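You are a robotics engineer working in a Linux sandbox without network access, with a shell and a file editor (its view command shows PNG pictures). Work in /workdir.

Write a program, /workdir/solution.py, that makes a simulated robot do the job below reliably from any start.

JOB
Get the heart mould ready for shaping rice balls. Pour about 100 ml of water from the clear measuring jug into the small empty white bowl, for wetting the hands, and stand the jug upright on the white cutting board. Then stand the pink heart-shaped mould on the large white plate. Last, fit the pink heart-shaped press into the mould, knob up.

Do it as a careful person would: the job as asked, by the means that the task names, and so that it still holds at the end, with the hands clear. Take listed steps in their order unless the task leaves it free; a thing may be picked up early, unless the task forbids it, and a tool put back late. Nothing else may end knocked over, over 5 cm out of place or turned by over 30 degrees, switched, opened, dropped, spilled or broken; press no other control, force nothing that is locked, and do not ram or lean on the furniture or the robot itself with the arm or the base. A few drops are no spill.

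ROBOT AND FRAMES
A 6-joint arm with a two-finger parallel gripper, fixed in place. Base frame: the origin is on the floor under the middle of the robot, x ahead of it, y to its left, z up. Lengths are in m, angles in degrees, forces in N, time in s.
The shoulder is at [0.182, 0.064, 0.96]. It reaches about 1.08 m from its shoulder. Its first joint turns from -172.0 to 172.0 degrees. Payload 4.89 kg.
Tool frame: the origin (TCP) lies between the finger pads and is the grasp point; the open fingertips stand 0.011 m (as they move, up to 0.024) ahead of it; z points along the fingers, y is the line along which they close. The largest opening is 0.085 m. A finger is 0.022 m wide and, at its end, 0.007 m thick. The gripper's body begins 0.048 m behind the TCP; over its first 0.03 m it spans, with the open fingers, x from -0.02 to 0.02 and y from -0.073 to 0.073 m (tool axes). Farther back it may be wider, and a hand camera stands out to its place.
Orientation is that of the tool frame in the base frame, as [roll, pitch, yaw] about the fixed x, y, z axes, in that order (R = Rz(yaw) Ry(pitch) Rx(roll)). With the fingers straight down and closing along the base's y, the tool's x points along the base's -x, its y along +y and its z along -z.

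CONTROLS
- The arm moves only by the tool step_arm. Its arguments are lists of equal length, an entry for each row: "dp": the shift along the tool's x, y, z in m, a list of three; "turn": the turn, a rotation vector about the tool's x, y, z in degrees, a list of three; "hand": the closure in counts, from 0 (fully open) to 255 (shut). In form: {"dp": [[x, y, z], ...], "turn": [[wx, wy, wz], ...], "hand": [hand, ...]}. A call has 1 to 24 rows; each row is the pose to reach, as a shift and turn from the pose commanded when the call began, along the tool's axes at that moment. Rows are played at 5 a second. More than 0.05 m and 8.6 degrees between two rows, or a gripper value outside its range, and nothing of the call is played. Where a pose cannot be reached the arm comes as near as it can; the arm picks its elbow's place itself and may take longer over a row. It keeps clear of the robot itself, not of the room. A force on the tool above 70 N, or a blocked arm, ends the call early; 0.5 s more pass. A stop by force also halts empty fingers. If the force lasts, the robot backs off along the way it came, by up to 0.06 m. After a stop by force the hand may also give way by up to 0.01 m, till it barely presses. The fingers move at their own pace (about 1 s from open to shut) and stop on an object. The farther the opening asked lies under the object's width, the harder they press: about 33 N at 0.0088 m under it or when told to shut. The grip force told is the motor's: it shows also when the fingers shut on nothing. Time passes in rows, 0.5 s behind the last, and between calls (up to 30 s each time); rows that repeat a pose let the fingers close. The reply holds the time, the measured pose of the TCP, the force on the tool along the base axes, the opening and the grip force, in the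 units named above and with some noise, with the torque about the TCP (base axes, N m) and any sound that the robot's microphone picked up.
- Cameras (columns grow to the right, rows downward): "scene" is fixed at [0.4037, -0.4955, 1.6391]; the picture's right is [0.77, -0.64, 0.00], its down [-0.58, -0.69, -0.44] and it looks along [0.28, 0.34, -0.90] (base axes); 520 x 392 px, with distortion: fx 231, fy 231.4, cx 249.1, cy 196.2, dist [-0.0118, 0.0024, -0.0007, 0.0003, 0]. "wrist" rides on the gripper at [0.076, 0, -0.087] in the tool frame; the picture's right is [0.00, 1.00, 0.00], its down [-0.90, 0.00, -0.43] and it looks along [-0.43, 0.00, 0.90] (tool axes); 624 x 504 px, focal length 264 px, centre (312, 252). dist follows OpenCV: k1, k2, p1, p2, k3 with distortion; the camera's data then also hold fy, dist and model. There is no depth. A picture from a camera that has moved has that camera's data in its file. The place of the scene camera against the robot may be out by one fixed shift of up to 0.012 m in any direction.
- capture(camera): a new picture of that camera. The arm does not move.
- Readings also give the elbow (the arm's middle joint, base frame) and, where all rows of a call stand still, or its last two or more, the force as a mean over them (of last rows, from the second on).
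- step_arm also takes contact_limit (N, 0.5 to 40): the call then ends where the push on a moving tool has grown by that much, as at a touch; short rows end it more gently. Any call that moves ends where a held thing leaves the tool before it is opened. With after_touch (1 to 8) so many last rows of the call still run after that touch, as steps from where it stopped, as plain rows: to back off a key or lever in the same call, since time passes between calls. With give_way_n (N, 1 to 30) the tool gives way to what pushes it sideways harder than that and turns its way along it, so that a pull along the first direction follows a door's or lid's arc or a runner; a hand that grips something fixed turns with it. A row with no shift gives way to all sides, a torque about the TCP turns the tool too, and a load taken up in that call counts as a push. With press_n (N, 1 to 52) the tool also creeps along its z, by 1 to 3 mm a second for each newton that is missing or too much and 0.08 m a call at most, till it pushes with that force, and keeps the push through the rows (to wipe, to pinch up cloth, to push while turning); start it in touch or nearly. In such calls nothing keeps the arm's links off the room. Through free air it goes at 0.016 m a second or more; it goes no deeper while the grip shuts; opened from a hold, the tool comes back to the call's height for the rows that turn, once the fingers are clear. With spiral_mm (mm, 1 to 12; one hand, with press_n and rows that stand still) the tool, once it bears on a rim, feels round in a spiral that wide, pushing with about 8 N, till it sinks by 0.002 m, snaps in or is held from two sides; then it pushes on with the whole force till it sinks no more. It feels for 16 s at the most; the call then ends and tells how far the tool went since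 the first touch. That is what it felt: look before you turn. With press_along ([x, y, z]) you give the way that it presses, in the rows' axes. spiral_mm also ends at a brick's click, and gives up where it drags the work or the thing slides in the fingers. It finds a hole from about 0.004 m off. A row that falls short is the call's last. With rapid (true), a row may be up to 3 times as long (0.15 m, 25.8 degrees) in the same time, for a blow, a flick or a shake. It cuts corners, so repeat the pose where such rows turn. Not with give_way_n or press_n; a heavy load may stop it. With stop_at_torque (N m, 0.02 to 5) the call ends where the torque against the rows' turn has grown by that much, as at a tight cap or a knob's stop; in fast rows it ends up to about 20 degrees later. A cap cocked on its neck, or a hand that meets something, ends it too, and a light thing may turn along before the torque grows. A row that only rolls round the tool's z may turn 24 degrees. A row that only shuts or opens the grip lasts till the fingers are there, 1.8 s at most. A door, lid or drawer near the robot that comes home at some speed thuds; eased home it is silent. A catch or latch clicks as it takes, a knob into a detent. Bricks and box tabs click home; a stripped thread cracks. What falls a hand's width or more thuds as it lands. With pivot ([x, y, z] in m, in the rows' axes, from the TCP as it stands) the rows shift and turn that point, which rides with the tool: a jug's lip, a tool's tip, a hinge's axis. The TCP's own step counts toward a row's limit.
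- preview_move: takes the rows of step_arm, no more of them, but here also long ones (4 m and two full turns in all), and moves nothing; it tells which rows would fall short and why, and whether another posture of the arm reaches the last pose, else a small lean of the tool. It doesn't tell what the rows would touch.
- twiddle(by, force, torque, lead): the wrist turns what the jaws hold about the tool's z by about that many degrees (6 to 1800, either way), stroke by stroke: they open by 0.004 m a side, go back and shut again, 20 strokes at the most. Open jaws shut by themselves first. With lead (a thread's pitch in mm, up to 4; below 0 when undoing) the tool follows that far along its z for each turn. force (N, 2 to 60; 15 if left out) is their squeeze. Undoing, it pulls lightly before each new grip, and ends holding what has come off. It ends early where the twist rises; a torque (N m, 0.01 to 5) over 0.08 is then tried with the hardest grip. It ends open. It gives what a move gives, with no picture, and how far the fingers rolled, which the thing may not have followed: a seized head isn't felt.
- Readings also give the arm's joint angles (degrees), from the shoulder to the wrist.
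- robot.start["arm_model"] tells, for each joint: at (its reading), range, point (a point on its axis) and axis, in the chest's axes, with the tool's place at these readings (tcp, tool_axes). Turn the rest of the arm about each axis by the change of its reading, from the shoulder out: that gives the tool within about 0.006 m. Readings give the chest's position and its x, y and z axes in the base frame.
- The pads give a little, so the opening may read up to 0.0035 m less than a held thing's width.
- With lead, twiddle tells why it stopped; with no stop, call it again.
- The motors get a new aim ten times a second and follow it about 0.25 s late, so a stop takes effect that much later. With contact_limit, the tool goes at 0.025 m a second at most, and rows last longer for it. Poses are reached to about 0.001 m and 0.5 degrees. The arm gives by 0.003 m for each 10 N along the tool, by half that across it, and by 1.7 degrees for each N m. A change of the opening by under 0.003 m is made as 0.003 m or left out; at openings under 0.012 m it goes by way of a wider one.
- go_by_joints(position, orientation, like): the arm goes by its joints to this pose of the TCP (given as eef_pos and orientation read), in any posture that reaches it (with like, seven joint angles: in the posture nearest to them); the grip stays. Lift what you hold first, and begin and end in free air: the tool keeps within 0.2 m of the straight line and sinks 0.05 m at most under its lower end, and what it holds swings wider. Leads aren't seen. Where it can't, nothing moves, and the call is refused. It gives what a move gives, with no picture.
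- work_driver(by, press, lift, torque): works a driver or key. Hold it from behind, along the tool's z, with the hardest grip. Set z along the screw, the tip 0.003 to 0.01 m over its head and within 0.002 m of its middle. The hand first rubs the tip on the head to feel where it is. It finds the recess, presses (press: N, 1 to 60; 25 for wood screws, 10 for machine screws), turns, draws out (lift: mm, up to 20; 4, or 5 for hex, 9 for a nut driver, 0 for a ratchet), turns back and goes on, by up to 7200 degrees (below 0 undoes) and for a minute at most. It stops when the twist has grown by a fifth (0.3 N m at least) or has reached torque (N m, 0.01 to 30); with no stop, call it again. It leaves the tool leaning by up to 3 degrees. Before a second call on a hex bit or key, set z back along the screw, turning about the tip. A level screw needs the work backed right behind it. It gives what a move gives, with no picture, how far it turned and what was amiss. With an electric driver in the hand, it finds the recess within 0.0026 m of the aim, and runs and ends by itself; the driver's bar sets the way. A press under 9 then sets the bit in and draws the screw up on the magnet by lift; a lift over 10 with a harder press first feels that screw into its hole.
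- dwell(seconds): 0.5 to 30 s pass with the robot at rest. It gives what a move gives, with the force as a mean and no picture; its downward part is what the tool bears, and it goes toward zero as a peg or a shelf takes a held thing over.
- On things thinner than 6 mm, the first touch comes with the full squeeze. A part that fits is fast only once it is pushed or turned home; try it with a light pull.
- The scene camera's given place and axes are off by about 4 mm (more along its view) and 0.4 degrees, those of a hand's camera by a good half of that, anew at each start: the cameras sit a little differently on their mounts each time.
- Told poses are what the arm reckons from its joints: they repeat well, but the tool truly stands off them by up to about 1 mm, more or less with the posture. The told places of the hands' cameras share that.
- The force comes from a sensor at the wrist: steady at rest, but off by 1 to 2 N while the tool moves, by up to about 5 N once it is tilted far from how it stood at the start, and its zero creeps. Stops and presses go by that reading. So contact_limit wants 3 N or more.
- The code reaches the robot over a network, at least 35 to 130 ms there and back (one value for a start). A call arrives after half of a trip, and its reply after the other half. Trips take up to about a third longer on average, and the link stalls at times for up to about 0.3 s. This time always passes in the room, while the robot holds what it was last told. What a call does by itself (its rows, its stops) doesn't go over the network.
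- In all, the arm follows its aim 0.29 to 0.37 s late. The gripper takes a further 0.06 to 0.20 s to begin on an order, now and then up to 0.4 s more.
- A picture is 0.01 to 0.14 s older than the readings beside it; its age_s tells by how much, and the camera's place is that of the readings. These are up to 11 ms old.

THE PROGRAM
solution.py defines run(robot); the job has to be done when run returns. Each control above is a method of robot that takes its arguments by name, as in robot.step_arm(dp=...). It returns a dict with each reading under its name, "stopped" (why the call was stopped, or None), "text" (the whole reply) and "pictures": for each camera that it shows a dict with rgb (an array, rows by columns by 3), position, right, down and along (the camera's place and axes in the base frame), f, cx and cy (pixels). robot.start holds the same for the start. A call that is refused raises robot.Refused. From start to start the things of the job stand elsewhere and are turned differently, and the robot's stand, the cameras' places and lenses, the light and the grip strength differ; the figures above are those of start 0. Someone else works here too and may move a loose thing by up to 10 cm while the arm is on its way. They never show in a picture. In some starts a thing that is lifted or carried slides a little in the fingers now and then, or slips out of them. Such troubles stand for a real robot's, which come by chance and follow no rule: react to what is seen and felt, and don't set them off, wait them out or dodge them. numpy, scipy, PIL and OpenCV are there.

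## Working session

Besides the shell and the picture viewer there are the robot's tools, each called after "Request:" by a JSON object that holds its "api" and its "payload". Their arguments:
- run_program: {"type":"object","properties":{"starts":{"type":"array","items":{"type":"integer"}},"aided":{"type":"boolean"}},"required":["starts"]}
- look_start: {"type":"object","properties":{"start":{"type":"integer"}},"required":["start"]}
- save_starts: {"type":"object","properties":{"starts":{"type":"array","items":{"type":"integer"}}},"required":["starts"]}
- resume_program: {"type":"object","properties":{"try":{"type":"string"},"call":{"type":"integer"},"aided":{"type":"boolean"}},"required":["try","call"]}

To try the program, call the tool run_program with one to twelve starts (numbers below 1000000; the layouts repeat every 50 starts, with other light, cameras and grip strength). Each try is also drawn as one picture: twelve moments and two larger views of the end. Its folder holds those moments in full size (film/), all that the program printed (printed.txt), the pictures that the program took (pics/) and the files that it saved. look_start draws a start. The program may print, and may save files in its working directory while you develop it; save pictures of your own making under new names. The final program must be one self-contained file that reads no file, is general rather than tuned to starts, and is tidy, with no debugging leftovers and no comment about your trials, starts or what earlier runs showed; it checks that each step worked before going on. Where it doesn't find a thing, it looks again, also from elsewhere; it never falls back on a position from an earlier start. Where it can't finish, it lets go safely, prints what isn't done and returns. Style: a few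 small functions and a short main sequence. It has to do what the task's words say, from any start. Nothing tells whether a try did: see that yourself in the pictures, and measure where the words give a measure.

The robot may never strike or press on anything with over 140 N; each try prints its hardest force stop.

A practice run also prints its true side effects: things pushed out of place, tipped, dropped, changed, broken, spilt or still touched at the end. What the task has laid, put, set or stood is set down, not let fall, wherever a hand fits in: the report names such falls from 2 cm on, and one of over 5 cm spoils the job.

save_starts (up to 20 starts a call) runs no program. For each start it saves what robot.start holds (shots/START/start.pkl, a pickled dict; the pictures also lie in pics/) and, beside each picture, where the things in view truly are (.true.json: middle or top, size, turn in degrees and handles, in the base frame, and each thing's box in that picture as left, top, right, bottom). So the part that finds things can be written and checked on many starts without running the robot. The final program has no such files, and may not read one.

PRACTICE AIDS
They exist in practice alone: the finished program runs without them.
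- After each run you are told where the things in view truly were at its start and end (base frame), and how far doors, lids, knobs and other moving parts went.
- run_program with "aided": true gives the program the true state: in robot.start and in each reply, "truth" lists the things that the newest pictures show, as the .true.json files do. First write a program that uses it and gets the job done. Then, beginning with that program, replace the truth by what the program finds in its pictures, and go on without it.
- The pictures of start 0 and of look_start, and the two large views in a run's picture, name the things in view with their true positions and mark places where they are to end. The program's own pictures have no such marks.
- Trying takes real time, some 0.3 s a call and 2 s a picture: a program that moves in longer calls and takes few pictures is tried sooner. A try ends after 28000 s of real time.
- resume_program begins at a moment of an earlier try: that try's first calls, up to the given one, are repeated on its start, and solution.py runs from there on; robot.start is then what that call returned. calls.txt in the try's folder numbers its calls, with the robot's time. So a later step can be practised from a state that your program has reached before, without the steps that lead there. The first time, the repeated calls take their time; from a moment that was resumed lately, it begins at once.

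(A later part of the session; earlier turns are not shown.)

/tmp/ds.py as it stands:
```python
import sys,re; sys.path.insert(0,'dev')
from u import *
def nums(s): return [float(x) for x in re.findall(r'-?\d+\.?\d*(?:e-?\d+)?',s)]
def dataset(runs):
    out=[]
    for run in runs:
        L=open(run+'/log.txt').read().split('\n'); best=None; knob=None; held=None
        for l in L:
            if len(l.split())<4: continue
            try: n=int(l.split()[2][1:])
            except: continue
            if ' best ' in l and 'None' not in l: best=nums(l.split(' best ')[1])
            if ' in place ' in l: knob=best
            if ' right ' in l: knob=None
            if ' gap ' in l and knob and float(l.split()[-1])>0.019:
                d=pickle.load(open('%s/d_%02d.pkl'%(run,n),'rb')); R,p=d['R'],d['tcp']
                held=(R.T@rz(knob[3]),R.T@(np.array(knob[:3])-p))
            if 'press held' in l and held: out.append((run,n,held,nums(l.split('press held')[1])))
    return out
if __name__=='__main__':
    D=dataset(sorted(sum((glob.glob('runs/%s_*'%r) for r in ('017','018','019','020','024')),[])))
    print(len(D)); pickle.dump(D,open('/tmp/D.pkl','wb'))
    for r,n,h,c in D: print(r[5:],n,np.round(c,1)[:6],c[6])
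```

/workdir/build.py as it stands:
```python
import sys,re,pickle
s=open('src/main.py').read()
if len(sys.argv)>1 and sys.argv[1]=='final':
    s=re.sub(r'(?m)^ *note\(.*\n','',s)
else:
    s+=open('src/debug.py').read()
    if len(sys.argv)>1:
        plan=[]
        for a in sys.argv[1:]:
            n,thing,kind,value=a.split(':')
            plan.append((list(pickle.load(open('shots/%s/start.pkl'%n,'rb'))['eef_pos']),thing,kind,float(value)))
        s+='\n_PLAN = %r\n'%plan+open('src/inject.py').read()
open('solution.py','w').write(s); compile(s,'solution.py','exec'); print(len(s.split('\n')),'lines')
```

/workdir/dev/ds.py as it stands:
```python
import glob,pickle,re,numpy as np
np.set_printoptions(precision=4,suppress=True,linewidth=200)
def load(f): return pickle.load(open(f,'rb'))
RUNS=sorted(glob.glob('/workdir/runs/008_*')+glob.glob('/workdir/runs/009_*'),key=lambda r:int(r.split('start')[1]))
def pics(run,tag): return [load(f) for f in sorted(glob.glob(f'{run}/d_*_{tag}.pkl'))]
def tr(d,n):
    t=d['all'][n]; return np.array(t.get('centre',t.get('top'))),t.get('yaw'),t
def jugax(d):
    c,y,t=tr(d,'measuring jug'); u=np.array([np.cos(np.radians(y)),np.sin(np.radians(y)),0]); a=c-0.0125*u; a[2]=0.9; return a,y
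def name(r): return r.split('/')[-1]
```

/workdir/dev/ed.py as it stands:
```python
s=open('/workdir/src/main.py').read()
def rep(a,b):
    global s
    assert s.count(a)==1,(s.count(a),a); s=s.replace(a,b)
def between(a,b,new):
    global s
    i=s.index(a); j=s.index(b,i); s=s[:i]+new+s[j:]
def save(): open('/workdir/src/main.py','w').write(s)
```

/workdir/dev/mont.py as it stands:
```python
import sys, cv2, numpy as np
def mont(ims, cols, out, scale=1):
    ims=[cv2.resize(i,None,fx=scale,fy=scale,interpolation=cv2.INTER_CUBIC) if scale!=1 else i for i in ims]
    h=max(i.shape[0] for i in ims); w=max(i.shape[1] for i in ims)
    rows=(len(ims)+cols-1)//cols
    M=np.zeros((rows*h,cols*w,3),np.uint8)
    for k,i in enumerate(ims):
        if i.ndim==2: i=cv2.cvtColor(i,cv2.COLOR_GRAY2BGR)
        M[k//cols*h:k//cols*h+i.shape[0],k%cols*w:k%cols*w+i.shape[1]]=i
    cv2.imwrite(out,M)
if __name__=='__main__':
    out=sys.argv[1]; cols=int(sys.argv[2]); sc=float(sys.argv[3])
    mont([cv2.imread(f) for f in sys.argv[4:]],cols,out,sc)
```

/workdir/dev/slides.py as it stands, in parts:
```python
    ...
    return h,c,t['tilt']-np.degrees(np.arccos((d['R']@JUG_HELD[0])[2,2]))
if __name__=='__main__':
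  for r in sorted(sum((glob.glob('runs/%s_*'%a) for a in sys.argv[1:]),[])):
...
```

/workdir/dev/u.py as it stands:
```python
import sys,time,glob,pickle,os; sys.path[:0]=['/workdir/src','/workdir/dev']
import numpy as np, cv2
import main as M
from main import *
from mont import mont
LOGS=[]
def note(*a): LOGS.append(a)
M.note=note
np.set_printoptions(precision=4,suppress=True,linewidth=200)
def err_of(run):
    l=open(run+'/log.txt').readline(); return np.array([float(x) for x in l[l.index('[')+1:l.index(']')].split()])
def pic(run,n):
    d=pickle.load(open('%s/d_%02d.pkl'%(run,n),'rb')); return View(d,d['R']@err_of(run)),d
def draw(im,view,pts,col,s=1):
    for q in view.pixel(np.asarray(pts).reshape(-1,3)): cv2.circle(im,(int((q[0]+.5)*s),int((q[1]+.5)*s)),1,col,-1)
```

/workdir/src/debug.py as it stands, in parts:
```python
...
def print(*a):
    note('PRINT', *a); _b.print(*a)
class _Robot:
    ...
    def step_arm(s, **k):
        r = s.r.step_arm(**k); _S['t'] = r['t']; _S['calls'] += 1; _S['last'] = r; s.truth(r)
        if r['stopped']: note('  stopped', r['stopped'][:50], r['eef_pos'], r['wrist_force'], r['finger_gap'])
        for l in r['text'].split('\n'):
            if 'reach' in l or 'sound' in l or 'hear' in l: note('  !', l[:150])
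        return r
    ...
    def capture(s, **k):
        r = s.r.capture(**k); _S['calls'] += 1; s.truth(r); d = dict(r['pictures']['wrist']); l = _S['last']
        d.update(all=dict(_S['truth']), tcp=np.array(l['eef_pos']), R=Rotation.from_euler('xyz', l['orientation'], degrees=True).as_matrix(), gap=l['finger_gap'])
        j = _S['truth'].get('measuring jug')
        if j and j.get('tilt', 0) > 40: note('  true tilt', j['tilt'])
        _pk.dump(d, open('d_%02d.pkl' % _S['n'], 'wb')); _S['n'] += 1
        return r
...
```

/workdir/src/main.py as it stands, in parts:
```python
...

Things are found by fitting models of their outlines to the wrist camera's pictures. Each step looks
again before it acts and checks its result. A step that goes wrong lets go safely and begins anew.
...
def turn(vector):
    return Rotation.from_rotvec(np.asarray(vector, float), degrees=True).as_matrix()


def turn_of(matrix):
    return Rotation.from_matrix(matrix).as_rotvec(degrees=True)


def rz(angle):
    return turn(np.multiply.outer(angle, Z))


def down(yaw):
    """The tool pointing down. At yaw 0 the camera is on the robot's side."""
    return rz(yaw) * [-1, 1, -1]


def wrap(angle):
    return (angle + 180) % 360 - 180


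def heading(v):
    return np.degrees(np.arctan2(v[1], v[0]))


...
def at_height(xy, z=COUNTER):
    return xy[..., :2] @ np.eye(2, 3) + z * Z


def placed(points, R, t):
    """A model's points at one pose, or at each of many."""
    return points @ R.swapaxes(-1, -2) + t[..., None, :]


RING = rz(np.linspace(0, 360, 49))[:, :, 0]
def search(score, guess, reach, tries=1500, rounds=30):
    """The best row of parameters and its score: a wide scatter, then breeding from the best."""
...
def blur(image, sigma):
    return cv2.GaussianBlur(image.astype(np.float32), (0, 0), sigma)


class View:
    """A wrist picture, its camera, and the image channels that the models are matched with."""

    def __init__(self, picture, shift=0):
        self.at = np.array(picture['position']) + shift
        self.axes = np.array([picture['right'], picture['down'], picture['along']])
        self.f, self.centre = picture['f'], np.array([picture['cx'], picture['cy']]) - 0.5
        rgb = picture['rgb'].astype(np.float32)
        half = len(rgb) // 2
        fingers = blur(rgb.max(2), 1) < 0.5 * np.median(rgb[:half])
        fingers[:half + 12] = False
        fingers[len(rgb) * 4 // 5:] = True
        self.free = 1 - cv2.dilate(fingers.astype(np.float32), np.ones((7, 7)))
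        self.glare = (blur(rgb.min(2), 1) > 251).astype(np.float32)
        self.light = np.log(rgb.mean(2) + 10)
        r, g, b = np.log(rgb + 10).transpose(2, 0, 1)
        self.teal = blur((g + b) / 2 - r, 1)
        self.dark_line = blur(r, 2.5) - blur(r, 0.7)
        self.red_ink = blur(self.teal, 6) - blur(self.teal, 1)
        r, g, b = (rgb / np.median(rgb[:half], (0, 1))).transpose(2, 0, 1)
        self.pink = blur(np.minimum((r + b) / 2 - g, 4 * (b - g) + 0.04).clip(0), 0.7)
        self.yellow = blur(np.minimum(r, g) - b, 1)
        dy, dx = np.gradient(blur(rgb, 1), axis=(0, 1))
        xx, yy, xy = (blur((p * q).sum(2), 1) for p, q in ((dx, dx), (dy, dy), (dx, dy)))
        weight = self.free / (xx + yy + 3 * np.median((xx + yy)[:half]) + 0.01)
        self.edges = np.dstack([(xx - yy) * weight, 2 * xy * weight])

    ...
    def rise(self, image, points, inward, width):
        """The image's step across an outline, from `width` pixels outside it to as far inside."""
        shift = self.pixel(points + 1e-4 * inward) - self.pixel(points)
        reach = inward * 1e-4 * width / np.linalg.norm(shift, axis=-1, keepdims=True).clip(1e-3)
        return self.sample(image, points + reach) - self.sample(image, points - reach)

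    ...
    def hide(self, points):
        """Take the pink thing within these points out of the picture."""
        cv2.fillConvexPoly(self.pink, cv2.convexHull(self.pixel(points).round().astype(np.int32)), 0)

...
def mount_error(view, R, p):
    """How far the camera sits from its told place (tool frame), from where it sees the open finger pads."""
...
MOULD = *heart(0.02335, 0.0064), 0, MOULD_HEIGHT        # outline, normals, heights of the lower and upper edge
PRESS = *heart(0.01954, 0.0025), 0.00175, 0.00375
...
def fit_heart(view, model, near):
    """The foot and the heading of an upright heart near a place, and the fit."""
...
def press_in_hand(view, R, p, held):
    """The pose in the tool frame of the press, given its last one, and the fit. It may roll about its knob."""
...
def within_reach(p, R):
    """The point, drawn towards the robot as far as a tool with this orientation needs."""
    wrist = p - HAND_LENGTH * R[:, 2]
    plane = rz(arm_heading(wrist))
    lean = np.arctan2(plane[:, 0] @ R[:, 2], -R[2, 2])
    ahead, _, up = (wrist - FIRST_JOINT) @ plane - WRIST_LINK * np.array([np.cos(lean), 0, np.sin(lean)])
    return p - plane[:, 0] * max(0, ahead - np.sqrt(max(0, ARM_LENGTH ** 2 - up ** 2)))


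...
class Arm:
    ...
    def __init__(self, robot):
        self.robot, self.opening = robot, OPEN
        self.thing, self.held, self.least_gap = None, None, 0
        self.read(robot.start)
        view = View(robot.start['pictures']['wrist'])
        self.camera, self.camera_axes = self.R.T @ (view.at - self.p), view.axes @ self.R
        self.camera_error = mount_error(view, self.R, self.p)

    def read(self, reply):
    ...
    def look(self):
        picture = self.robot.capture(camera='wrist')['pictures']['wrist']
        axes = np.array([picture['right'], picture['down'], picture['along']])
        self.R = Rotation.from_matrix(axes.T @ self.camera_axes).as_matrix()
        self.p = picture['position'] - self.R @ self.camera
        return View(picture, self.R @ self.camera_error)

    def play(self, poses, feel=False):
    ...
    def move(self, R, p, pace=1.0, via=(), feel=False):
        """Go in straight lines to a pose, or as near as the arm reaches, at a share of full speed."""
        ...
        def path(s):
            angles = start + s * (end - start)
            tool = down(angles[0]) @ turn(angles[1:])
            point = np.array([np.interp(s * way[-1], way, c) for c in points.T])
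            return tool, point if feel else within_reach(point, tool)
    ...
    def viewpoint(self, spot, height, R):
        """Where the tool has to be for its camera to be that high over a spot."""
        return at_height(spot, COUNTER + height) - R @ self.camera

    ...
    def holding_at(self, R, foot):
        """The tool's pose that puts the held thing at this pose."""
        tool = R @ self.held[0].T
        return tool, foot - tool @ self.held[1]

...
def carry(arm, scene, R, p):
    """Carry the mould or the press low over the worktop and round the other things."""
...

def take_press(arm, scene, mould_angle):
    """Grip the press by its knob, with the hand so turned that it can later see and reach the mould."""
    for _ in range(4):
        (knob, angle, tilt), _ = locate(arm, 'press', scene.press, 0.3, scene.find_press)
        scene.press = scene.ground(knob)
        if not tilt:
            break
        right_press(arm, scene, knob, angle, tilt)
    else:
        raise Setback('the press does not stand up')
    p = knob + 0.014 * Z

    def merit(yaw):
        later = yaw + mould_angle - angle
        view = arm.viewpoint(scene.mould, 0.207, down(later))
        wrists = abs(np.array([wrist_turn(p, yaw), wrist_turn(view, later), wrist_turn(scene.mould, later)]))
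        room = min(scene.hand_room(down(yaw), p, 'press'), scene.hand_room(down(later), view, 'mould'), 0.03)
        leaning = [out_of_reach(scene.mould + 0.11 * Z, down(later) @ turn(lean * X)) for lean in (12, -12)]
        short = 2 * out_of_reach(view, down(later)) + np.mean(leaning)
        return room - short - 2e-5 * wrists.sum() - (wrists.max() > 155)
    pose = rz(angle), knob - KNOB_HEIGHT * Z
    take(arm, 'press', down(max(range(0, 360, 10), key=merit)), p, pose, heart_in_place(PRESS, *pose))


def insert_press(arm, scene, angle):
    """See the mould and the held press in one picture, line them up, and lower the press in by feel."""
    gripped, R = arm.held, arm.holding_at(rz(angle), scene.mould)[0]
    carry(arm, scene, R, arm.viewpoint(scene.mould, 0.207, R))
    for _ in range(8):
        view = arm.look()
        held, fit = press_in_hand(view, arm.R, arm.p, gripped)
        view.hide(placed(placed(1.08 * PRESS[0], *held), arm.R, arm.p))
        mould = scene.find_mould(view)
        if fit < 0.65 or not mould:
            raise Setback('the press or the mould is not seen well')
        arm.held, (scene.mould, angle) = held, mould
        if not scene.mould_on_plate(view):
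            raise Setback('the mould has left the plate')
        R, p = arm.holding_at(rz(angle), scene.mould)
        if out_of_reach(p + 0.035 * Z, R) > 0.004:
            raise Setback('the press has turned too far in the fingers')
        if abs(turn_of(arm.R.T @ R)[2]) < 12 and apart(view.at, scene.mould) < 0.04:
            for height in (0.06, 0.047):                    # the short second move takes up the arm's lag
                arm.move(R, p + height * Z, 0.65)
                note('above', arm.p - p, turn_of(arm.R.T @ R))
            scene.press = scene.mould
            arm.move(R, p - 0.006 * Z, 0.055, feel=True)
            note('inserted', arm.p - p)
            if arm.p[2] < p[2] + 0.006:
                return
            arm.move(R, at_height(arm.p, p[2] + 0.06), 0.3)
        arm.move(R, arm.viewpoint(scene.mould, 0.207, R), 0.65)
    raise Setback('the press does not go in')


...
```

View /workdir/view/a.png

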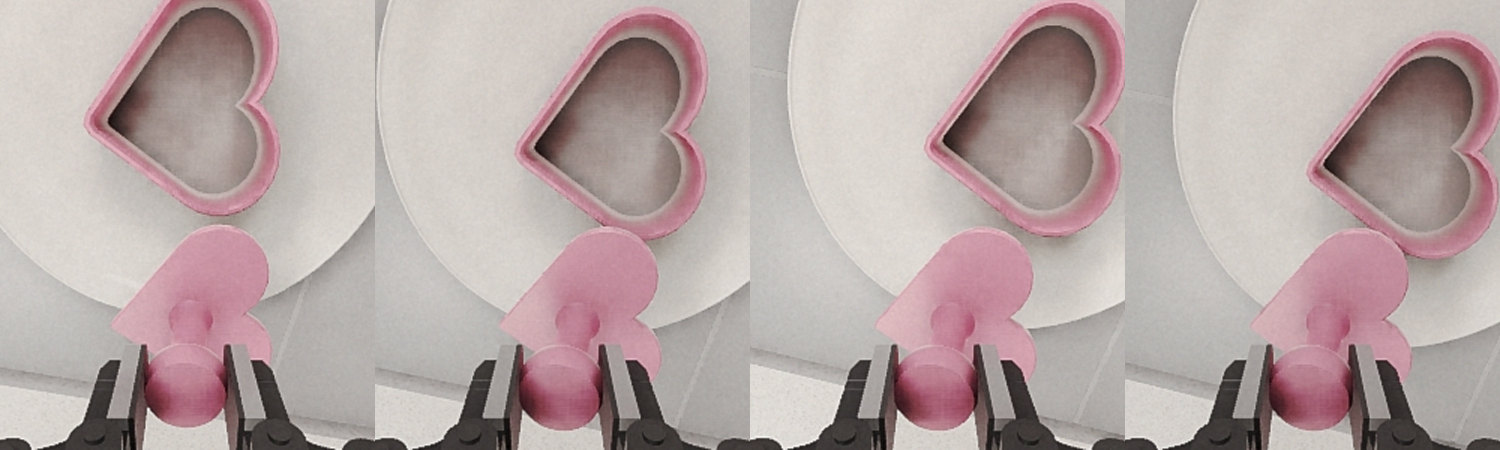

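```bash
cd /workdir && export OMP_NUM_THREADS=1 && cat > /tmp/b.py <<'E'
import sys; sys.path.insert(0,'dev')
from u import *
D=pickle.load(open('/tmp/D.pkl','rb'))
E=[]
for r,n,h,c in D:
    v,d=pic(r,n); R,p=d['R'],d['tcp']
    if not d['all']: continue
    tp,tm=d['all']['heart rice press'],d['all']['heart rice mould']
    hh,fit=press_in_hand(v,R,p,h)
    v.hide(placed(placed(1.08 * PRESS[0], *hh), R, p))
    foot,ang,f=fit_heart(v,MOULD,np.array([*tm['centre'][:2],0.906]))
    Rp=R@hh[0]; cp=p+R@hh[1]+Rp@[0,0.0008,0.028]
    ep=(cp-tp['centre'])*1000; em=(foot+rz(ang)@[0,0.0008,0.018]-tm['centre'])*1000
    rel=ep-em
    row=np.r_[R.T@ep,(R.T@em)[:2],(R.T@rel)[:2],(rz(-ang)@rel)[:2],wrap(heading(Rp[:,0])-tp['yaw']),wrap(ang-tm['yaw']),err_of(r)*1000]
    E.append(row); print(r[5:].ljust(12),n,np.round(row,1))
E=np.array(E); print('mean',E.mean(0).round(2)); print('std ',E.std(0).round(2))
print(np.corrcoef(E.T)[[0,1,2,3,4,5,6]][:,11:].round(2))
E
python /tmp/b.py
```

```text
019_start1   33 [-1.9  1.4  0.7 -0.8  1.2 -1.2  0.2  1.2 -0.   0.1  0.2 -0.5  0.6  0.2]
019_start12  26 [-0.9  0.7  1.1  0.6  0.9 -1.4 -0.2  0.5 -1.4  0.3  0.   4.5 -1.3 -4.6]
019_start13  26 [ 0.4 -0.5 -0.   0.3  0.4  0.1 -0.9  0.8  0.5  0.7 -0.5  2.9 -4.2 -3.5]
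019_start16  26 [-0.6  0.9  0.3 -0.6  0.5 -0.   0.4 -0.2  0.3 -0.5 -0.1 -0.5  1.  -3.7]
019_start16  27 [-0.6  0.2  0.5  0.1 -0.3 -0.6  0.5  0.2  0.8 -0.5 -0.1 -0.5  1.  -3.7]
019_start18  30 [-1.4 -1.3  1.2 -2.4 -0.8  1.  -0.5  1.1 -0.  -0.5 -0.6 -1.9 -0.1  2.3]
019_start20  34 [-0.8  1.1 -0.1 -1.1  1.3  0.3 -0.2 -0.3  0.2  0.1  0.5 -0.6 -1.2 -1.3]
019_start27  26 [-0.2 -1.6 -0.5 -0.7 -1.4  0.5 -0.2  0.5  0.3  0.2  0.4 -1.6  0.1  4.5]
019_start28  33 [ 0.3 -0.4  1.9  1.3  1.4 -1.  -1.8 -0.7  1.9  1.4  0.1 -0.3 -1.6  0.6]
019_start28  34 [ 0.2 -0.1  2.6  0.3  1.3 -0.1 -1.4  0.1  1.3  1.8 -0.1 -0.3 -1.6  0.6]
019_start5   26 [-0.2  0.1 -0.   0.2  0.2 -0.3 -0.1  0.3  0.2 -0.4 -0.2 -0.3 -0.2  1.2]
019_start6   26 [ 0.6 -0.5  1.3  1.   0.5 -0.4 -1.  -1.   0.5  0.1  0.2 -0.3  0.1  2.3]
019_start61  30 [-0.4  0.1 -0.9  0.3  0.1 -0.7  0.   0.3 -0.6 -0.6  0.1 -0.9 -3.7  3.4]
019_start61  31 [-0.1  0.2 -0.5  0.6  0.2 -0.7 -0.   0.3 -0.6  0.   0.1 -0.9 -3.7  3.4]
019_start9   32 [-1.6  1.4  1.9 -1.6 -0.2  0.   1.6 -0.5  1.5  0.  -0.4  0.4  1.9  0.9]
020_start1   30 [-1.3  1.1  0.9 -1.4  1.   0.1  0.  -0.1  0.1 -0.7  0.  -0.5  0.6  0.2]
020_start15  30 [-0.5  0.7 -0.3  0.1  1.3 -0.6 -0.6 -0.2 -0.8 -0.6  0.   2.2  2.2  0.6]
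020_start17  33 [-0.4  0.8  1.6 -0.1  0.4 -0.3  0.4  0.3  0.4 -0.4 -0.5  0.7 -1.1 -2. ]
020_start18  44 [-2.6 -1.   1.  -2.6 -0.7 -0.1 -0.3  0.1  0.3  0.3 -0.1 -1.9 -0.1  2.3]
020_start19  30 [-1.3  0.1  0.9 -0.2 -0.7 -1.1  0.9  0.9 -1.1 -0.2 -0.1 -0.9  0.2 -2.3]
020_start21  35 [ 0.5 -0.9  0.4 -0.3 -1.   0.8  0.   0.5 -0.7  0.1  0.2 -1.3 -1.9 -1.7]
020_start22  41 [-1.4 -0.  -0.3 -1.6  0.6  0.2 -0.6  0.6  0.2  1.3  0.3  4.8  0.5 -1. ]
020_start23  33 [-0.3 -0.7  0.6  0.2 -0.8 -0.5  0.2 -0.2 -0.4  0.3  0.3 -0.7  0.2  3.6]
020_start24  30 [-1.1  1.1  0.6 -1.5  0.7  0.4  0.4 -0.6  0.1 -0.5 -0.1 -0.3 -0.6 -0.9]
020_start25  33 [-1.1  0.9 -0.6 -0.5  0.4 -0.6  0.4  0.1  0.8 -0.3 -0.1 -2.8  2.3 -2. ]
020_start28  33 [ 0.1  1.3  0.9  0.7  1.2 -0.6  0.   0.  -0.6  0.1 -0.2 -0.3 -1.6  0.6]
020_start29  30 [ 0.4 -1.1 -0.2  0.5  0.  -0.1 -1.1  0.9  0.7  0.6 -0.1 -0.1 -0.3 -0.4]
mean [-0.61  0.14  0.56 -0.35  0.29 -0.26 -0.14  0.17  0.14  0.09 -0.03 -0.07 -0.46 -0.01]
std  [0.8  0.87 0.85 0.99 0.79 0.59 0.7  0.54 0.75 0.61 0.27 1.73 1.64 2.41]
[[ 0.05 -0.48  0.03]
 [ 0.18  0.23 -0.38]
 [ 0.    0.08 -0.08]
 [ 0.16 -0.39 -0.07]
 [ 0.38 -0.05 -0.27]
 [-0.2  -0.    0.16]
 [-0.21  0.35 -0.16]]
```

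```bash
cd /workdir && export OMP_NUM_THREADS=1 && cat > /tmp/b.py <<'E'
import sys; sys.path[:0]=['dev','/tmp']
from u import *
from ds import dataset
D=dataset(['runs/026_start101','runs/026_start102','runs/026_start103'])
print(open('runs/026_start101/log.txt').readline())
ims=[]
for r,n,h,c in [D[0],D[4],D[8]]:
    v,d=pic(r,n); R,p=d['R'],d['tcp']
    hh,fit=press_in_hand(v,R,p,h); print(r,n,LOGS[-1],hh[1])
    v.hide(placed(placed(1.08 * PRESS[0], *hh), R, p))
    foot,ang,f=fit_heart(v,MOULD,np.array([*v.at[:2],0.906])); print(foot,ang,f,v.at,p)
    s=4; im=cv2.resize(d['rgb'][:,:,::-1],None,fx=s,fy=s,interpolation=cv2.INTER_CUBIC)
    draw(im,v,placed(placed(PRESS[0]+0.00275*Z,*hh),R,p),(255,0,0),s)
    draw(im,v,placed(MOULD[0]+0.036*Z,rz(ang),foot),(255,0,0),s)
    draw(im,v,placed(PRESS[0]+0.036*Z,rz(ang),foot),(0,150,0),s)
    ims.append(im[30*s:300*s,240*s:400*s] if len(ims)!=1 else im[30*s:300*s,260*s:430*s])
mont(ims,3,'view/a.png',0.8)
E
python /tmp/b.py
```

```text
Traceback (most recent call last):
  File "/tmp/b.py", line 3, in <module>
    from ds import dataset
ImportError: cannot import name 'dataset' from 'ds' (/workdir/dev/ds.py)
```

View /workdir/view/a.png

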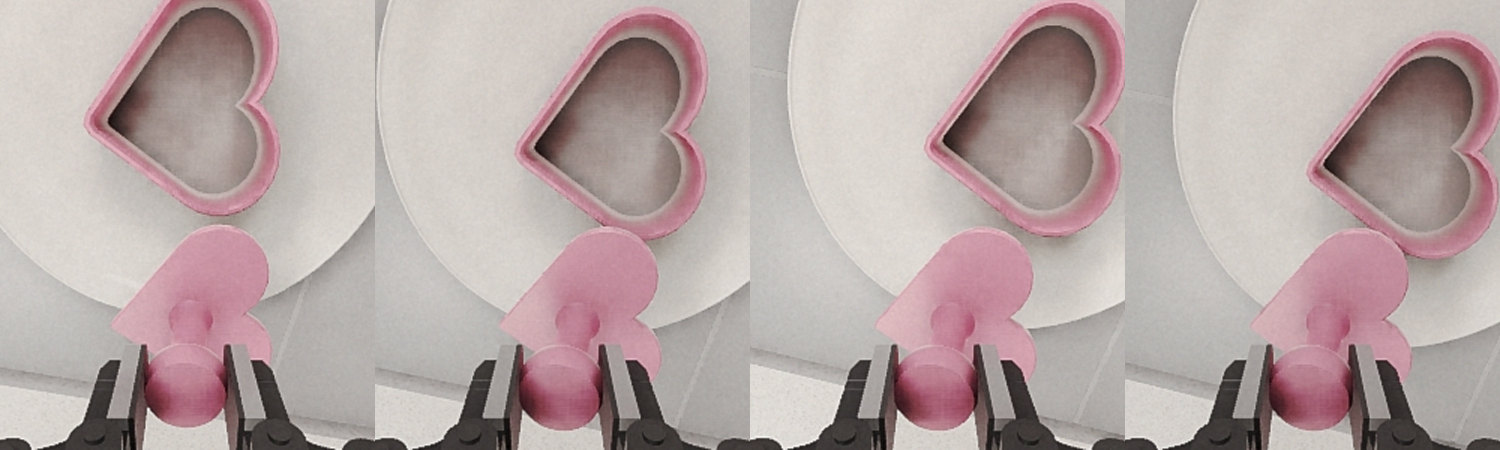

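```bash
cd /workdir && export OMP_NUM_THREADS=1 && cp /tmp/ds.py dev/heldset.py && sed -i 's/from ds import dataset/from heldset import dataset/' /tmp/b.py && python /tmp/b.py
```

```text
   0.0 c0 p-1 mount [ 0.0011  0.0004 -0.    ] 0.625

runs/026_start101 34 ('press held', array([-2.3031, -1.0191, -0.5316, -0.7566,  0.0003, -0.6297]), np.float64(0.9851166936531858)) [-0.0002  0.0021  0.0608]
[ 0.7967 -0.338   0.906 ] -72.00092069774911 0.9998169 [ 0.7979 -0.3381  1.1061] [ 0.8128 -0.4126  1.0194]
runs/026_start101 38 ('press held', array([-8.8194, -1.3084, -1.1935, -0.8883, -0.0054, -1.7673]), np.float64(0.977850771821441)) [-0.0005  0.0074  0.0591]
[ 0.798  -0.3384  0.906 ] -71.97251266259389 0.9998546 [ 0.7867 -0.3293  1.1061] [ 0.7887 -0.4079  1.0219]
runs/026_start102 30 ('press held', array([-1.9048, -0.6199,  4.006 , -0.5645,  0.2842,  0.8114]), np.float64(0.9866051850803826)) [-0.001   0.0018  0.0612]
[ 0.7271 -0.3867  0.906 ] 102.70066470212538 0.9993903 [ 0.7285 -0.3856  1.1122] [ 0.7876 -0.4343  1.0198]
```

View /workdir/view/a.png

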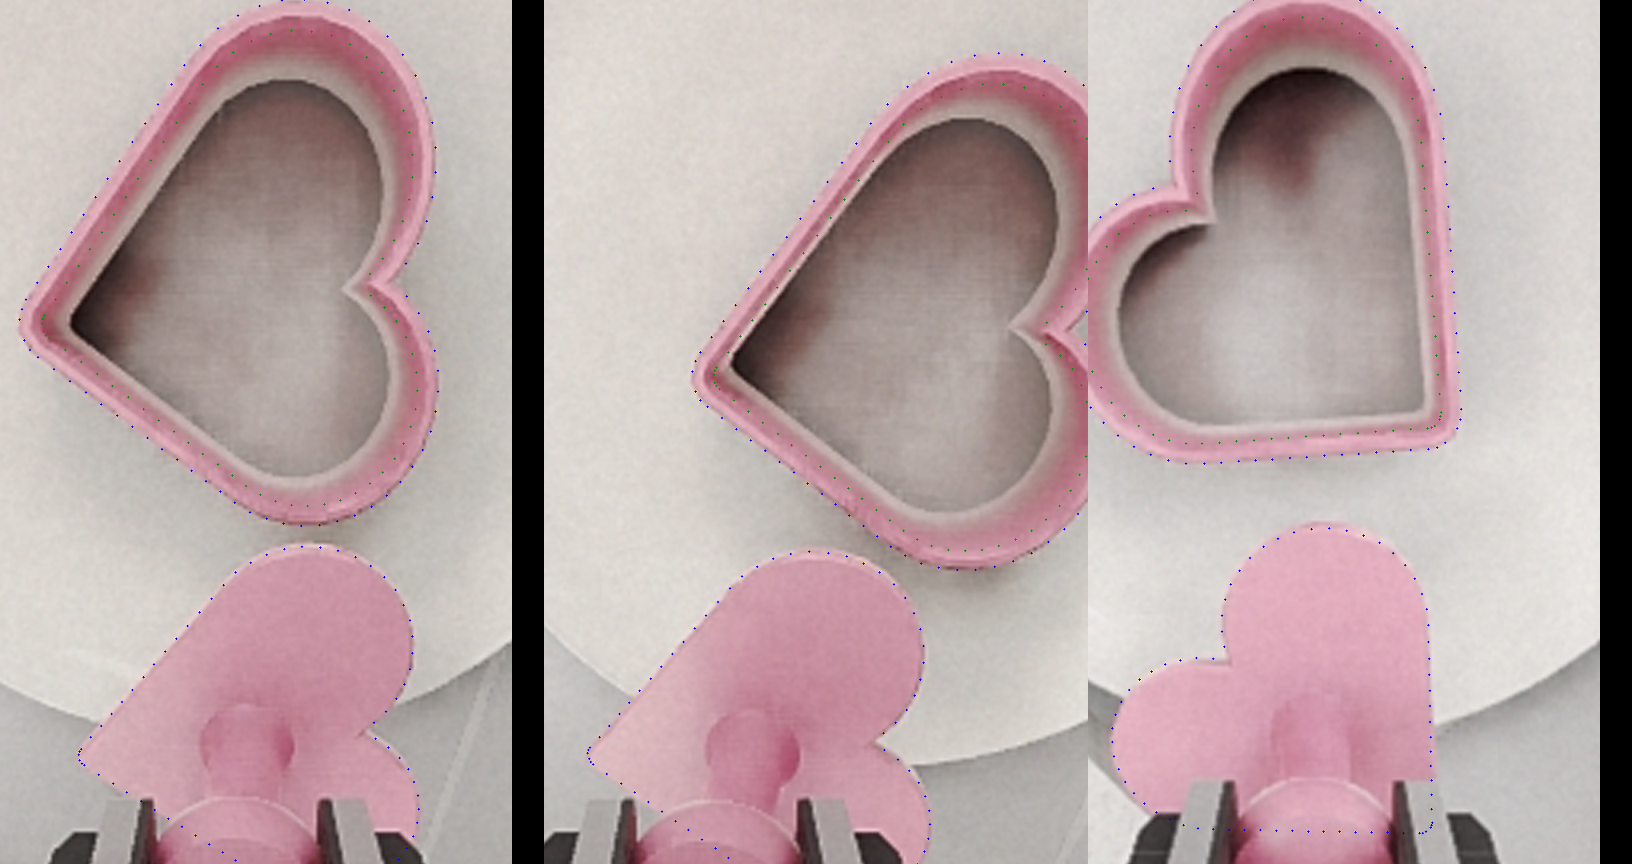

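```bash
cd /workdir && export OMP_NUM_THREADS=1 && ls shots | tr '\n' ' '; ls runs/026_start101/pics | head -5; ls runs/019_start28/pics | head -3; cat > /tmp/c.py <<'E'
import sys,json; sys.path[:0]=['dev']
from u import *
def start_view(run):
    f=sorted(glob.glob(run+'/pics/*wrist.png'))[0]
    d=json.load(open(f[:-4]+'.json')); d['rgb']=cv2.imread(f)[:,:,::-1]
    return f,d
print(start_view('runs/026_start101')[0],{k:v for k,v in start_view('runs/026_start101')[1].items() if k!='rgb'})
E
python /tmp/c.py; head -3 runs/026_start101/calls.txt
```

```text
0 1 10 11 12 13 14 15 16 17 18 19 2 20 21 22 23 24 25 26 27 28 29 3 4 5 6 7 8 9 000_scene.json
000_scene.png
000_wrist.json
000_wrist.png
002_wrist.json
000_scene.json
000_scene.png
000_wrist.json
runs/026_start101/pics/000_wrist.png {'position': [0.3969, -0.0437, 1.3378], 'right': [0.0028, 1.0, -0.0018], 'down': [0.9028, -0.0018, 0.4302], 'along': [0.4302, -0.0028, -0.9028], 'f': 264.2, 'cx': 312.0, 'cy': 252.0, 'age_s': 0.027}
1 3.5 s step_arm
2 3.5 s capture
3 5.9 s step_arm
```

Request:
{"api": "save_starts", "payload": {"starts": [101,102,103,76,71,60]}}

```text
shots/101: start.pkl, pics/000_scene.true.json, pics/000_wrist.true.json
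shots/102: start.pkl, pics/000_scene.true.json, pics/000_wrist.true.json
shots/103: start.pkl, pics/000_scene.true.json, pics/000_wrist.true.json
shots/76: start.pkl, pics/000_scene.true.json, pics/000_wrist.true.json
shots/71: start.pkl, pics/000_scene.true.json, pics/000_wrist.true.json
shots/60: start.pkl, pics/000_scene.true.json, pics/000_wrist.true.json
```

```bash
cd /workdir && export OMP_NUM_THREADS=1 && cat > /tmp/c.py <<'E'
import sys,json; sys.path[:0]=['dev']
from u import *
def mount2(view,R,p):
    edges = [((9.4, 45, 10), (9.4, 50.4, 10), Z), ((9.4, 42.26, 10), (-10, 42.26, 10), Z),
             ((-10, 42.26, 10), (-10, 42.26, -24.8), -X), ((9.4, 45, 10), (9.4, 45, -24.8), Y),
             ((9.4, 50.4, -5), (9.4, 50.4, -24.8), -Y), ((9.4, 45, -24.8), (9.4, 50.4, -24.8), Z)]
    points = np.concatenate([np.linspace(a, b, 12)[1:-1] for a, b, _ in edges]) / 1000
    brighter = np.repeat([way for _, _, way in edges], 10, axis=0)
    points, brighter = (np.r_[left, left * [1, -1, 1]] for left in (points, brighter))
    e0=mount_error(view,R,p); f0=LOGS[-1][2]
    image=blur(view.light,0.8); out=[]
    for axes in ([2],[0,1,2]):
        def sc(c):
            w=np.zeros((len(c),3)); w[:,axes]=c[:,3:]
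            return np.tanh(2*view.rise(image,((points-c[:,None,:3])@turn(w))@R.T+p,brighter@R.T,0.8)).mean(-1)
        c,f=search(sc,[*e0]+[0]*len(axes),[0.001]*3+[1.2]*len(axes),6000,60)
        out.append((c*np.r_[[1000]*3,[1]*len(axes)],f))
    return e0*1000,f0,out
if __name__=='__main__':
  for run,n in (('026',101),('026',102),('026',103),('025',76),('025',71),('024',60),('019',28),('019',9),('019',6),('020',29),('020',19),('019',13),('019',5),('020',25)):
    s=pickle.load(open('shots/%d/start.pkl'%n,'rb')); v=View(s['pictures']['wrist'])
    R=Rotation.from_euler('xyz',s['orientation'],degrees=True).as_matrix(); p=np.array(s['eef_pos'])
    cam=R.T@(v.at-p); ax=v.axes@R
    A=[]
    for f in sorted(glob.glob('runs/%s_start%d/d_*.pkl'%(run,n))):
        d=pickle.load(open(f,'rb')); a=np.array([d['right'],d['down'],d['along']])@d['R']
        A.append(np.r_[(d['R'].T@(d['position']-d['tcp'])-cam)*1000,turn_of(a.T@ax)])
    A=np.array(A); e0,f0,out=mount2(v,R,p)
    print(n,(cam*1000).round(1),'med',np.median(A,0).round(2),'std',A.std(0).round(2))
    print('     ',e0.round(1),'%.3f'%f0,'|',out[0][0].round(2),'%.3f'%out[0][1],'|',out[1][0].round(2),'%.3f'%out[1][1])
E
python /tmp/c.py
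```

```text
101 [ 75.4  -0.8 -86.9] med [-0.51  0.75  0.07 -0.08 -0.02 -0.03] std [0.53 0.65 0.28 0.07 0.05 0.07]
      [ 1.1  0.4 -0. ] 0.625 | [ 1.09  0.3   0.07 -0.21] 0.637 | [ 1.12  0.31  0.05  0.05  0.02 -0.16] 0.637
102 [ 74.9  -0.4 -86.4] med [ 0.51  0.85 -0.51 -0.01  0.07 -0.03] std [0.47 0.38 0.33 0.06 0.06 0.04]
      [ 1.8  1.3 -5.5] 0.567 | [ 1.78  1.18 -5.48 -0.27] 0.582 | [ 1.78  1.2  -5.46  0.07  0.02 -0.21] 0.583
103 [ 76.1   0.6 -87. ] med [-0.04 -0.72  0.15  0.06 -0.12 -0.03] std [0.47 0.54 0.19 0.06 0.08 0.03]
      [-3.6  1.6 -0.6] 0.618 | [-3.58  1.57 -0.58 -0.09] 0.621 | [-3.59  1.58 -0.58  0.06  0.01 -0.04] 0.621
76 [ 75.1   0.5 -86.7] med [ 0.47 -0.06 -0.14  0.02  0.07 -0.04] std [0.61 0.51 0.35 0.07 0.04 0.03]
      [ 2.9 -1.8 -1.3] 0.561 | [ 2.85 -1.76 -1.32  0.11] 0.563 | [ 2.9  -1.76 -1.3  -0.03  0.22  0.07] 0.566
71 [ 76.1   0.4 -87.1] med [ 0.02 -0.6   0.25 -0.02 -0.06 -0.04] std [0.3  0.38 0.17 0.04 0.03 0.04]
      [-2.8  1.6  7.7] 0.598 | [-2.75  1.48  7.77 -0.3 ] 0.622 | [-2.78  1.44  7.69 -0.14 -0.15 -0.47] 0.624
60 [ 76.6   0.4 -87. ] med [-0.51 -0.77  0.17  0.02  0.06 -0.01] std [0.3  0.44 0.22 0.05 0.05 0.04]
      [-0.2  1.8 -2.7] 0.594 | [-0.14  1.7  -2.73 -0.33] 0.615 | [-0.21  1.92 -2.66  0.53  0.01  0.23] 0.624
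28 [ 75.5  -0.8 -86.9] med [-0.28  0.66  0.07 -0.03  0.03  0.04] std [0.44 0.69 0.23 0.07 0.05 0.04]
      [-0.3 -1.6  0.6] 0.523 | [-0.3  -1.52  0.67  0.21] 0.525 | [-0.29 -1.53  0.76  0.03  0.3   0.19] 0.527
9 [ 76.2  -0.6 -87.1] med [-0.45  0.14  0.3   0.01  0.02  0.05] std [0.39 0.35 0.21 0.04 0.05 0.03]
      [0.4 1.9 0.9] 0.596 | [0.39 1.97 0.9  0.14] 0.601 | [ 0.44  1.93  0.88 -0.08  0.08  0.03] 0.602
6 [ 75.    0.8 -86.9] med [ 0.76 -0.34  0.1   0.04 -0.07 -0.02] std [0.46 0.49 0.33 0.06 0.04 0.05]
      [-0.3  0.1  2.3] 0.493 | [-0.32 -0.09  2.19 -0.44] 0.517 | [-0.32 -0.01  2.19  0.33 -0.05 -0.11] 0.521
29 [ 76.4   0.4 -86.7] med [-0.02 -0.79 -0.08 -0.01  0.02  0.03] std [0.27 0.58 0.19 0.05 0.06 0.04]
      [-0.1 -0.3 -0.4] 0.644 | [-0.15 -0.3  -0.38 -0.1 ] 0.650 | [-0.18 -0.29 -0.4   0.14 -0.25 -0.05] 0.655
19 [ 75.    0.1 -86.9] med [ 0.08  0.42 -0.    0.    0.03 -0.02] std [0.4  0.55 0.22 0.05 0.06 0.04]
      [-0.9  0.2 -2.3] 0.471 | [-0.85  0.22 -2.26  0.04] 0.473 | [-0.64  0.46 -1.94  0.59  1.    0.72] 0.494
13 [ 75.8   0.7 -86.8] med [ 0.14 -0.27 -0.08  0.01 -0.04 -0.01] std [0.61 0.37 0.34 0.05 0.03 0.04]
      [ 2.9 -4.2 -3.5] 0.545 | [ 2.83 -4.34 -3.46 -0.34] 0.556 | [ 2.81 -4.38 -3.46 -0.11 -0.19 -0.45] 0.557
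5 [ 75.1  -0.2 -86.7] med [ 0.07  0.35 -0.18 -0.05  0.   -0.02] std [0.23 0.45 0.24 0.05 0.04 0.04]
      [-0.3 -0.2  1.2] 0.634 | [-0.3  -0.24  1.28 -0.09] 0.636 | [-0.3  -0.25  1.34  0.01  0.14 -0.09] 0.636
25 [ 76.2  -0.6 -86.4] med [-0.34  0.36 -0.24  0.01  0.08 -0.04] std [0.42 0.32 0.21 0.04 0.05 0.04]
      [-2.8  2.3 -2. ] 0.555 | [-2.82  2.34 -1.9   0.12] 0.557 | [-2.74  2.29 -1.93 -0.15  0.22 -0.07] 0.559
```

```bash
cd /workdir && export OMP_NUM_THREADS=1 && cat > /tmp/c2.py <<'E'
import sys,json; sys.path[:0]=['dev']
from u import *
for run,n in (('026',101),('026',102),('026',103),('025',76),('025',71),('024',60),('019',28),('019',9),('019',6)):
    s=pickle.load(open('shots/%d/start.pkl'%n,'rb')); v=s['pictures']['wrist']
    R=Rotation.from_euler('xyz',s['orientation'],degrees=True).as_matrix(); p=np.array(s['eef_pos'])
    A=[np.c_[R,np.eye(3)]]; b=[v['position']-p]
    for f in sorted(glob.glob('runs/%s_start%d/d_*.pkl'%(run,n))):
        d=pickle.load(open(f,'rb')); A.append(np.c_[d['R'],np.eye(3)]); b.append(d['position']-d['tcp'])
    A=np.concatenate(A); b=np.concatenate(b)*1000
    x=np.linalg.lstsq(A,b,rcond=None)[0]; res=(b-A@x).reshape(-1,3)
    print(n,'cam',x[:3].round(2),'world',x[3:].round(2),'res std',res.std(0).round(2),'start res',res[0].round(2))
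    if n==101: print(res.round(2)[-12:])
print(s.keys()); print(s['arm_model'].keys() if hasattr(s['arm_model'],'keys') else s['arm_model'])
E
python /tmp/c2.py
```

```text
101 cam [ 75.65  -0.06 -87.08] world [ 0.27 -0.93 -0.26] res std [0.21 0.19 0.27] start res [-0.02  0.19  0.08]
[[ 0.04  0.35 -0.25]
 [-0.22 -0.12  0.02]
 [ 0.18  0.34  0.08]
 [-0.21  0.12 -0.12]
 [ 0.15 -0.03 -0.  ]
 [-0.02  0.08 -0.2 ]
 [-0.07  0.03  0.38]
 [-0.23  0.16 -0.23]
 [-0.12  0.06  0.02]
 [-0.1   0.08  0.38]
 [ 0.08  0.08  0.22]
 [ 0.21  0.05  0.55]]
102 cam [ 75.7   -0.02 -87.04] world [ 0.77 -0.04 -0.2 ] res std [0.19 0.16 0.21] start res [ 0.03 -0.31 -0.43]
103 cam [ 75.6    0.04 -86.93] world [-0.43  0.65 -0.09] res std [0.17 0.19 0.19] start res [-0.11 -0.09  0.18]
76 cam [ 75.68  -0.07 -87.02] world [ 0.83  0.2  -0.23] res std [0.15 0.18 0.19] start res [-0.25  0.32 -0.1 ]
71 cam [ 75.68   0.02 -87.08] world [-0.53  0.29 -0.18] res std [0.17 0.16 0.18] start res [0.11 0.09 0.2 ]
60 cam [ 75.64  -0.04 -87.12] world [-0.7   0.12 -0.2 ] res std [0.17 0.18 0.22] start res [-0.26  0.32  0.08]
28 cam [ 75.69   0.01 -87.11] world [ 0.18 -0.86 -0.24] res std [0.17 0.18 0.22] start res [0.05 0.01 0.  ]
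9 cam [ 75.72  -0.08 -87.15] world [-0.24 -0.52 -0.3 ] res std [0.16 0.16 0.18] start res [-0.25  0.04  0.25]
6 cam [ 75.7    0.03 -86.83] world [ 0.39  0.69 -0.06] res std [0.18 0.17 0.22] start res [0.31 0.08 0.13]
dict_keys(['stopped', 'text', 't', 'eef_pos', 'orientation', 'wrist_force', 'ft_torque', 'finger_gap', 'grasp_force', 'joint angles', 'elbow', 'chest position', 'chest axes', 'pictures', 'arm_model'])
dict_keys(['at', 'range', 'point', 'axis', 'slides', 'tcp', 'tool_axes'])
```

```bash
cd /workdir && cat > solution.py <<'E'
import numpy as np
from scipy.spatial.transform import Rotation
def run(robot):
    def show(r):
        R=Rotation.from_euler('xyz',r['orientation'],degrees=True).as_matrix()
        return np.array(r['eef_pos']),R
    for dp,t in (([0.045,0,0],[0,0,7.8]),([0,0.045,0],[0,0,-7.8]),([0,-0.03,0],[0,0,0])):
        s=np.cumsum([.5,1,1,1,.5])
        r=robot.step_arm(dp=[(np.array(dp)*k).tolist() for k in s],turn=[(np.array(t)*k).tolist() for k in s],hand=[0]*5)
        p,R=show(r); print('step',r['t'],r['eef_pos'],r['orientation'])
        for k in range(3):
            c=robot.capture(camera='wrist'); w=c['pictures']['wrist']
            if k==0: print(list(c.keys()),c['text'][:200])
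            print('  cap',c.get('t'),c.get('eef_pos'),c.get('orientation'),w['position'],w['right'],w['age_s'])
E
```

```text
(no output)
```

Request:
{"api": "run_program", "payload": {"starts": [101], "aided": true}}

```text
start 101: the program ran to its end; ended at 6 s after 12 calls; force stops 0; side effects: none; picture: runs/028_start101/film.png
truly, at the start (base frame, m): measuring jug middle [0.563, -0.302, 0.972], turned -145.0 degrees; small rice bowl middle [0.583, -0.082, 0.93], turned -160.0 degrees; board top [0.815, 0.03, 0.911], turned -88.0 degrees; heart rice mould middle [0.575, 0.073, 0.918], turned -77.0 degrees; serving plate top [0.795, -0.335, 0.906], turned -90.0 degrees; heart rice press middle [0.558, 0.368, 0.928], turned 71.0 degrees; heart mould top [0.576, 0.073, 0.9], turned -77.0 degrees
truly, at the end (base frame, m): measuring jug middle [0.563, -0.302, 0.972], turned -145.0 degrees; small rice bowl middle [0.583, -0.082, 0.93], turned -160.0 degrees; board top [0.815, 0.03, 0.911], turned -88.0 degrees; heart rice mould middle [0.575, 0.073, 0.918], turned -77.0 degrees; serving plate top [0.795, -0.335, 0.906], turned -90.0 degrees; heart rice press middle [0.558, 0.368, 0.928], turned 71.0 degrees; heart mould top [0.576, 0.073, 0.9], turned -77.0 degrees
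step 1.8 [0.2919, -0.0431, 1.2512] [179.9, 0.0, 148.8]
['stopped', 'text', 'taken', 'truth', 'pictures'] taken
  cap None None None [ 0.2274 -0.0045  1.3379] [ 0.5207  0.8538 -0.001 ] 0.05
  cap None None None [ 0.2275 -0.0043  1.3377] [ 0.5205  0.8539 -0.0017] 0.029
  cap None None None [ 0.2276 -0.0044  1.3376] [ 0.5204  0.8539 -0.002 ] 0.032
step 3.7 [0.3858, 0.1113, 1.2503] [-179.8, -0.4, 179.8]
['stopped', 'text', 'taken', 'truth', 'pictures'] taken
  cap None None None [0.3106 0.1107 1.3375] [ 0.0051  1.     -0.004 ] 0.042
  cap None None None [0.3101 0.1111 1.3376] [ 0.0047  1.     -0.0043] 0.045
  cap None None None [0.31   0.1111 1.3376] [ 0.0047  1.     -0.0044] 0.048
step 5.5 [0.3853, -0.0092, 1.2511] [-180.0, 0.0, 179.9]
['stopped', 'text', 'taken', 'truth', 'pictures'] taken
  cap None None None [ 0.3102 -0.0098  1.3377] [ 0.0048  1.     -0.0025] 0.024
  cap None None None [ 0.3103 -0.0097  1.3377] [ 0.0049  1.     -0.003 ] 0.027
  cap None None None [ 0.3103 -0.0096  1.3377] [ 0.0049  1.     -0.0033] 0.03
```

```bash
cd /workdir && export OMP_NUM_THREADS=1 && python - <<'E'
import sys; sys.path.insert(0,'dev')
from ed import *
rep("""    def __init__(self, picture, shift=0):
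        self.at = np.array(picture['position']) + shift
""","""    def __init__(self, picture, at):
        self.at = np.array(at)
""")
rep("""        view = View(robot.start['pictures']['wrist'])
        self.camera, self.camera_axes = self.R.T @ (view.at - self.p), view.axes @ self.R
        self.camera_error = mount_error(view, self.R, self.p)
""","""        picture = robot.start['pictures']['wrist']
        view = View(picture, picture['position'])
        self.camera = self.R.T @ (view.at - self.p) + mount_error(view, self.R, self.p)
        self.camera_axes = view.axes @ self.R
""")
rep("""        self.p = picture['position'] - self.R @ self.camera
        return View(picture, self.R @ self.camera_error)
""","""        return View(picture, self.p + self.R @ self.camera)
""")
rep('''def take_press(arm, scene, mould_angle):''','''def beside_mould(arm, scene, R):
    """The tool's place from which the camera sees both the mould and the held press."""
    return arm.viewpoint(scene.mould - 0.005 * R[:, 0], 0.215, R)


def take_press(arm, scene, mould_angle):''')
rep("view = arm.viewpoint(scene.mould, 0.207, down(later))","view = beside_mould(arm, scene, down(later))")
rep("""    carry(arm, scene, R, arm.viewpoint(scene.mould, 0.207, R))
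    for _ in range(8):
        view = arm.look()
""","""    carry(arm, scene, R, beside_mould(arm, scene, R))
    for aside in 0.0012 * np.r_[np.zeros((2, 3)), RING[[0, 24, 12, 36, 6, 30]]]:
        arm.move(R, beside_mould(arm, scene, R), 0.65)
        view = arm.look()
""")
rep("""        R, p = arm.holding_at(rz(angle), scene.mould)
        if out_of_reach""","""        R, p = arm.holding_at(rz(angle), scene.mould + aside)
        if out_of_reach""")
rep("""            arm.move(R, at_height(arm.p, p[2] + 0.06), 0.3)
        arm.move(R, arm.viewpoint(scene.mould, 0.207, R), 0.65)
""","""            arm.move(R, at_height(arm.p, p[2] + 0.06), 0.3)
""")
rep('''"""See the mould and the held press in one picture, line them up, and lower the press in by feel."""''',
'''"""Line the held press up with the mould and lower it in by feel. If it keeps meeting the rim, aim aside."""''')
save()
E
sed -i "s/return View(d,d\['R'\]@err_of(run)),d/return View(d,d['position']+d['R']@err_of(run)),d/" dev/u.py; grep -n "View(\|camera_error" src/*.py; python build.py; sed -n '/^def insert_press/,/^def fit_press/p' src/main.py
```

```text
src/main.py:466:        view = View(picture, picture['position'])
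src/main.py:478:        return View(picture, self.p + self.R @ self.camera)
src/main_019.py:430:        view = View(robot.start['pictures']['wrist'])
src/main_019.py:432:        self.camera_error = mount_error(view, self.R, self.p)
src/main_019.py:443:        return View(picture, self.R @ self.camera_error)
src/main_handlegrip.py:419:        view = View(robot.start['pictures']['wrist'])
src/main_handlegrip.py:421:        self.camera_error = mount_error(view, self.R, self.p)
src/main_handlegrip.py:432:        return View(picture, self.R @ self.camera_error)
1049 lines
def insert_press(arm, scene, angle):
    """Line the held press up with the mould and lower it in by feel. If it keeps meeting the rim, aim aside."""
    gripped, R = arm.held, arm.holding_at(rz(angle), scene.mould)[0]
    carry(arm, scene, R, beside_mould(arm, scene, R))
    for aside in 0.0012 * np.r_[np.zeros((2, 3)), RING[[0, 24, 12, 36, 6, 30]]]:
        arm.move(R, beside_mould(arm, scene, R), 0.65)
        view = arm.look()
        held, fit = press_in_hand(view, arm.R, arm.p, gripped)
        view.hide(placed(placed(1.08 * PRESS[0], *held), arm.R, arm.p))
        mould = scene.find_mould(view)
        if fit < 0.65 or not mould:
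            raise Setback('the press or the mould is not seen well')
        arm.held, (scene.mould, angle) = held, mould
        if not scene.mould_on_plate(view):
            raise Setback('the mould has left the plate')
        R, p = arm.holding_at(rz(angle), scene.mould + aside)
        if out_of_reach(p + 0.035 * Z, R) > 0.004:
            raise Setback('the press has turned too far in the fingers')
        if abs(turn_of(arm.R.T @ R)[2]) < 12 and apart(view.at, scene.mould) < 0.04:
            for height in (0.06, 0.047):                    # the short second move takes up the arm's lag
                arm.move(R, p + height * Z, 0.65)
                note('above', arm.p - p, turn_of(arm.R.T @ R))
            scene.press = scene.mould
            arm.move(R, p - 0.006 * Z, 0.055, feel=True)
            note('inserted', arm.p - p)
            if arm.p[2] < p[2] + 0.006:
                return
            arm.move(R, at_height(arm.p, p[2] + 0.06), 0.3)
    raise Setback('the press does not go in')


def fit_press(arm, scene):
```

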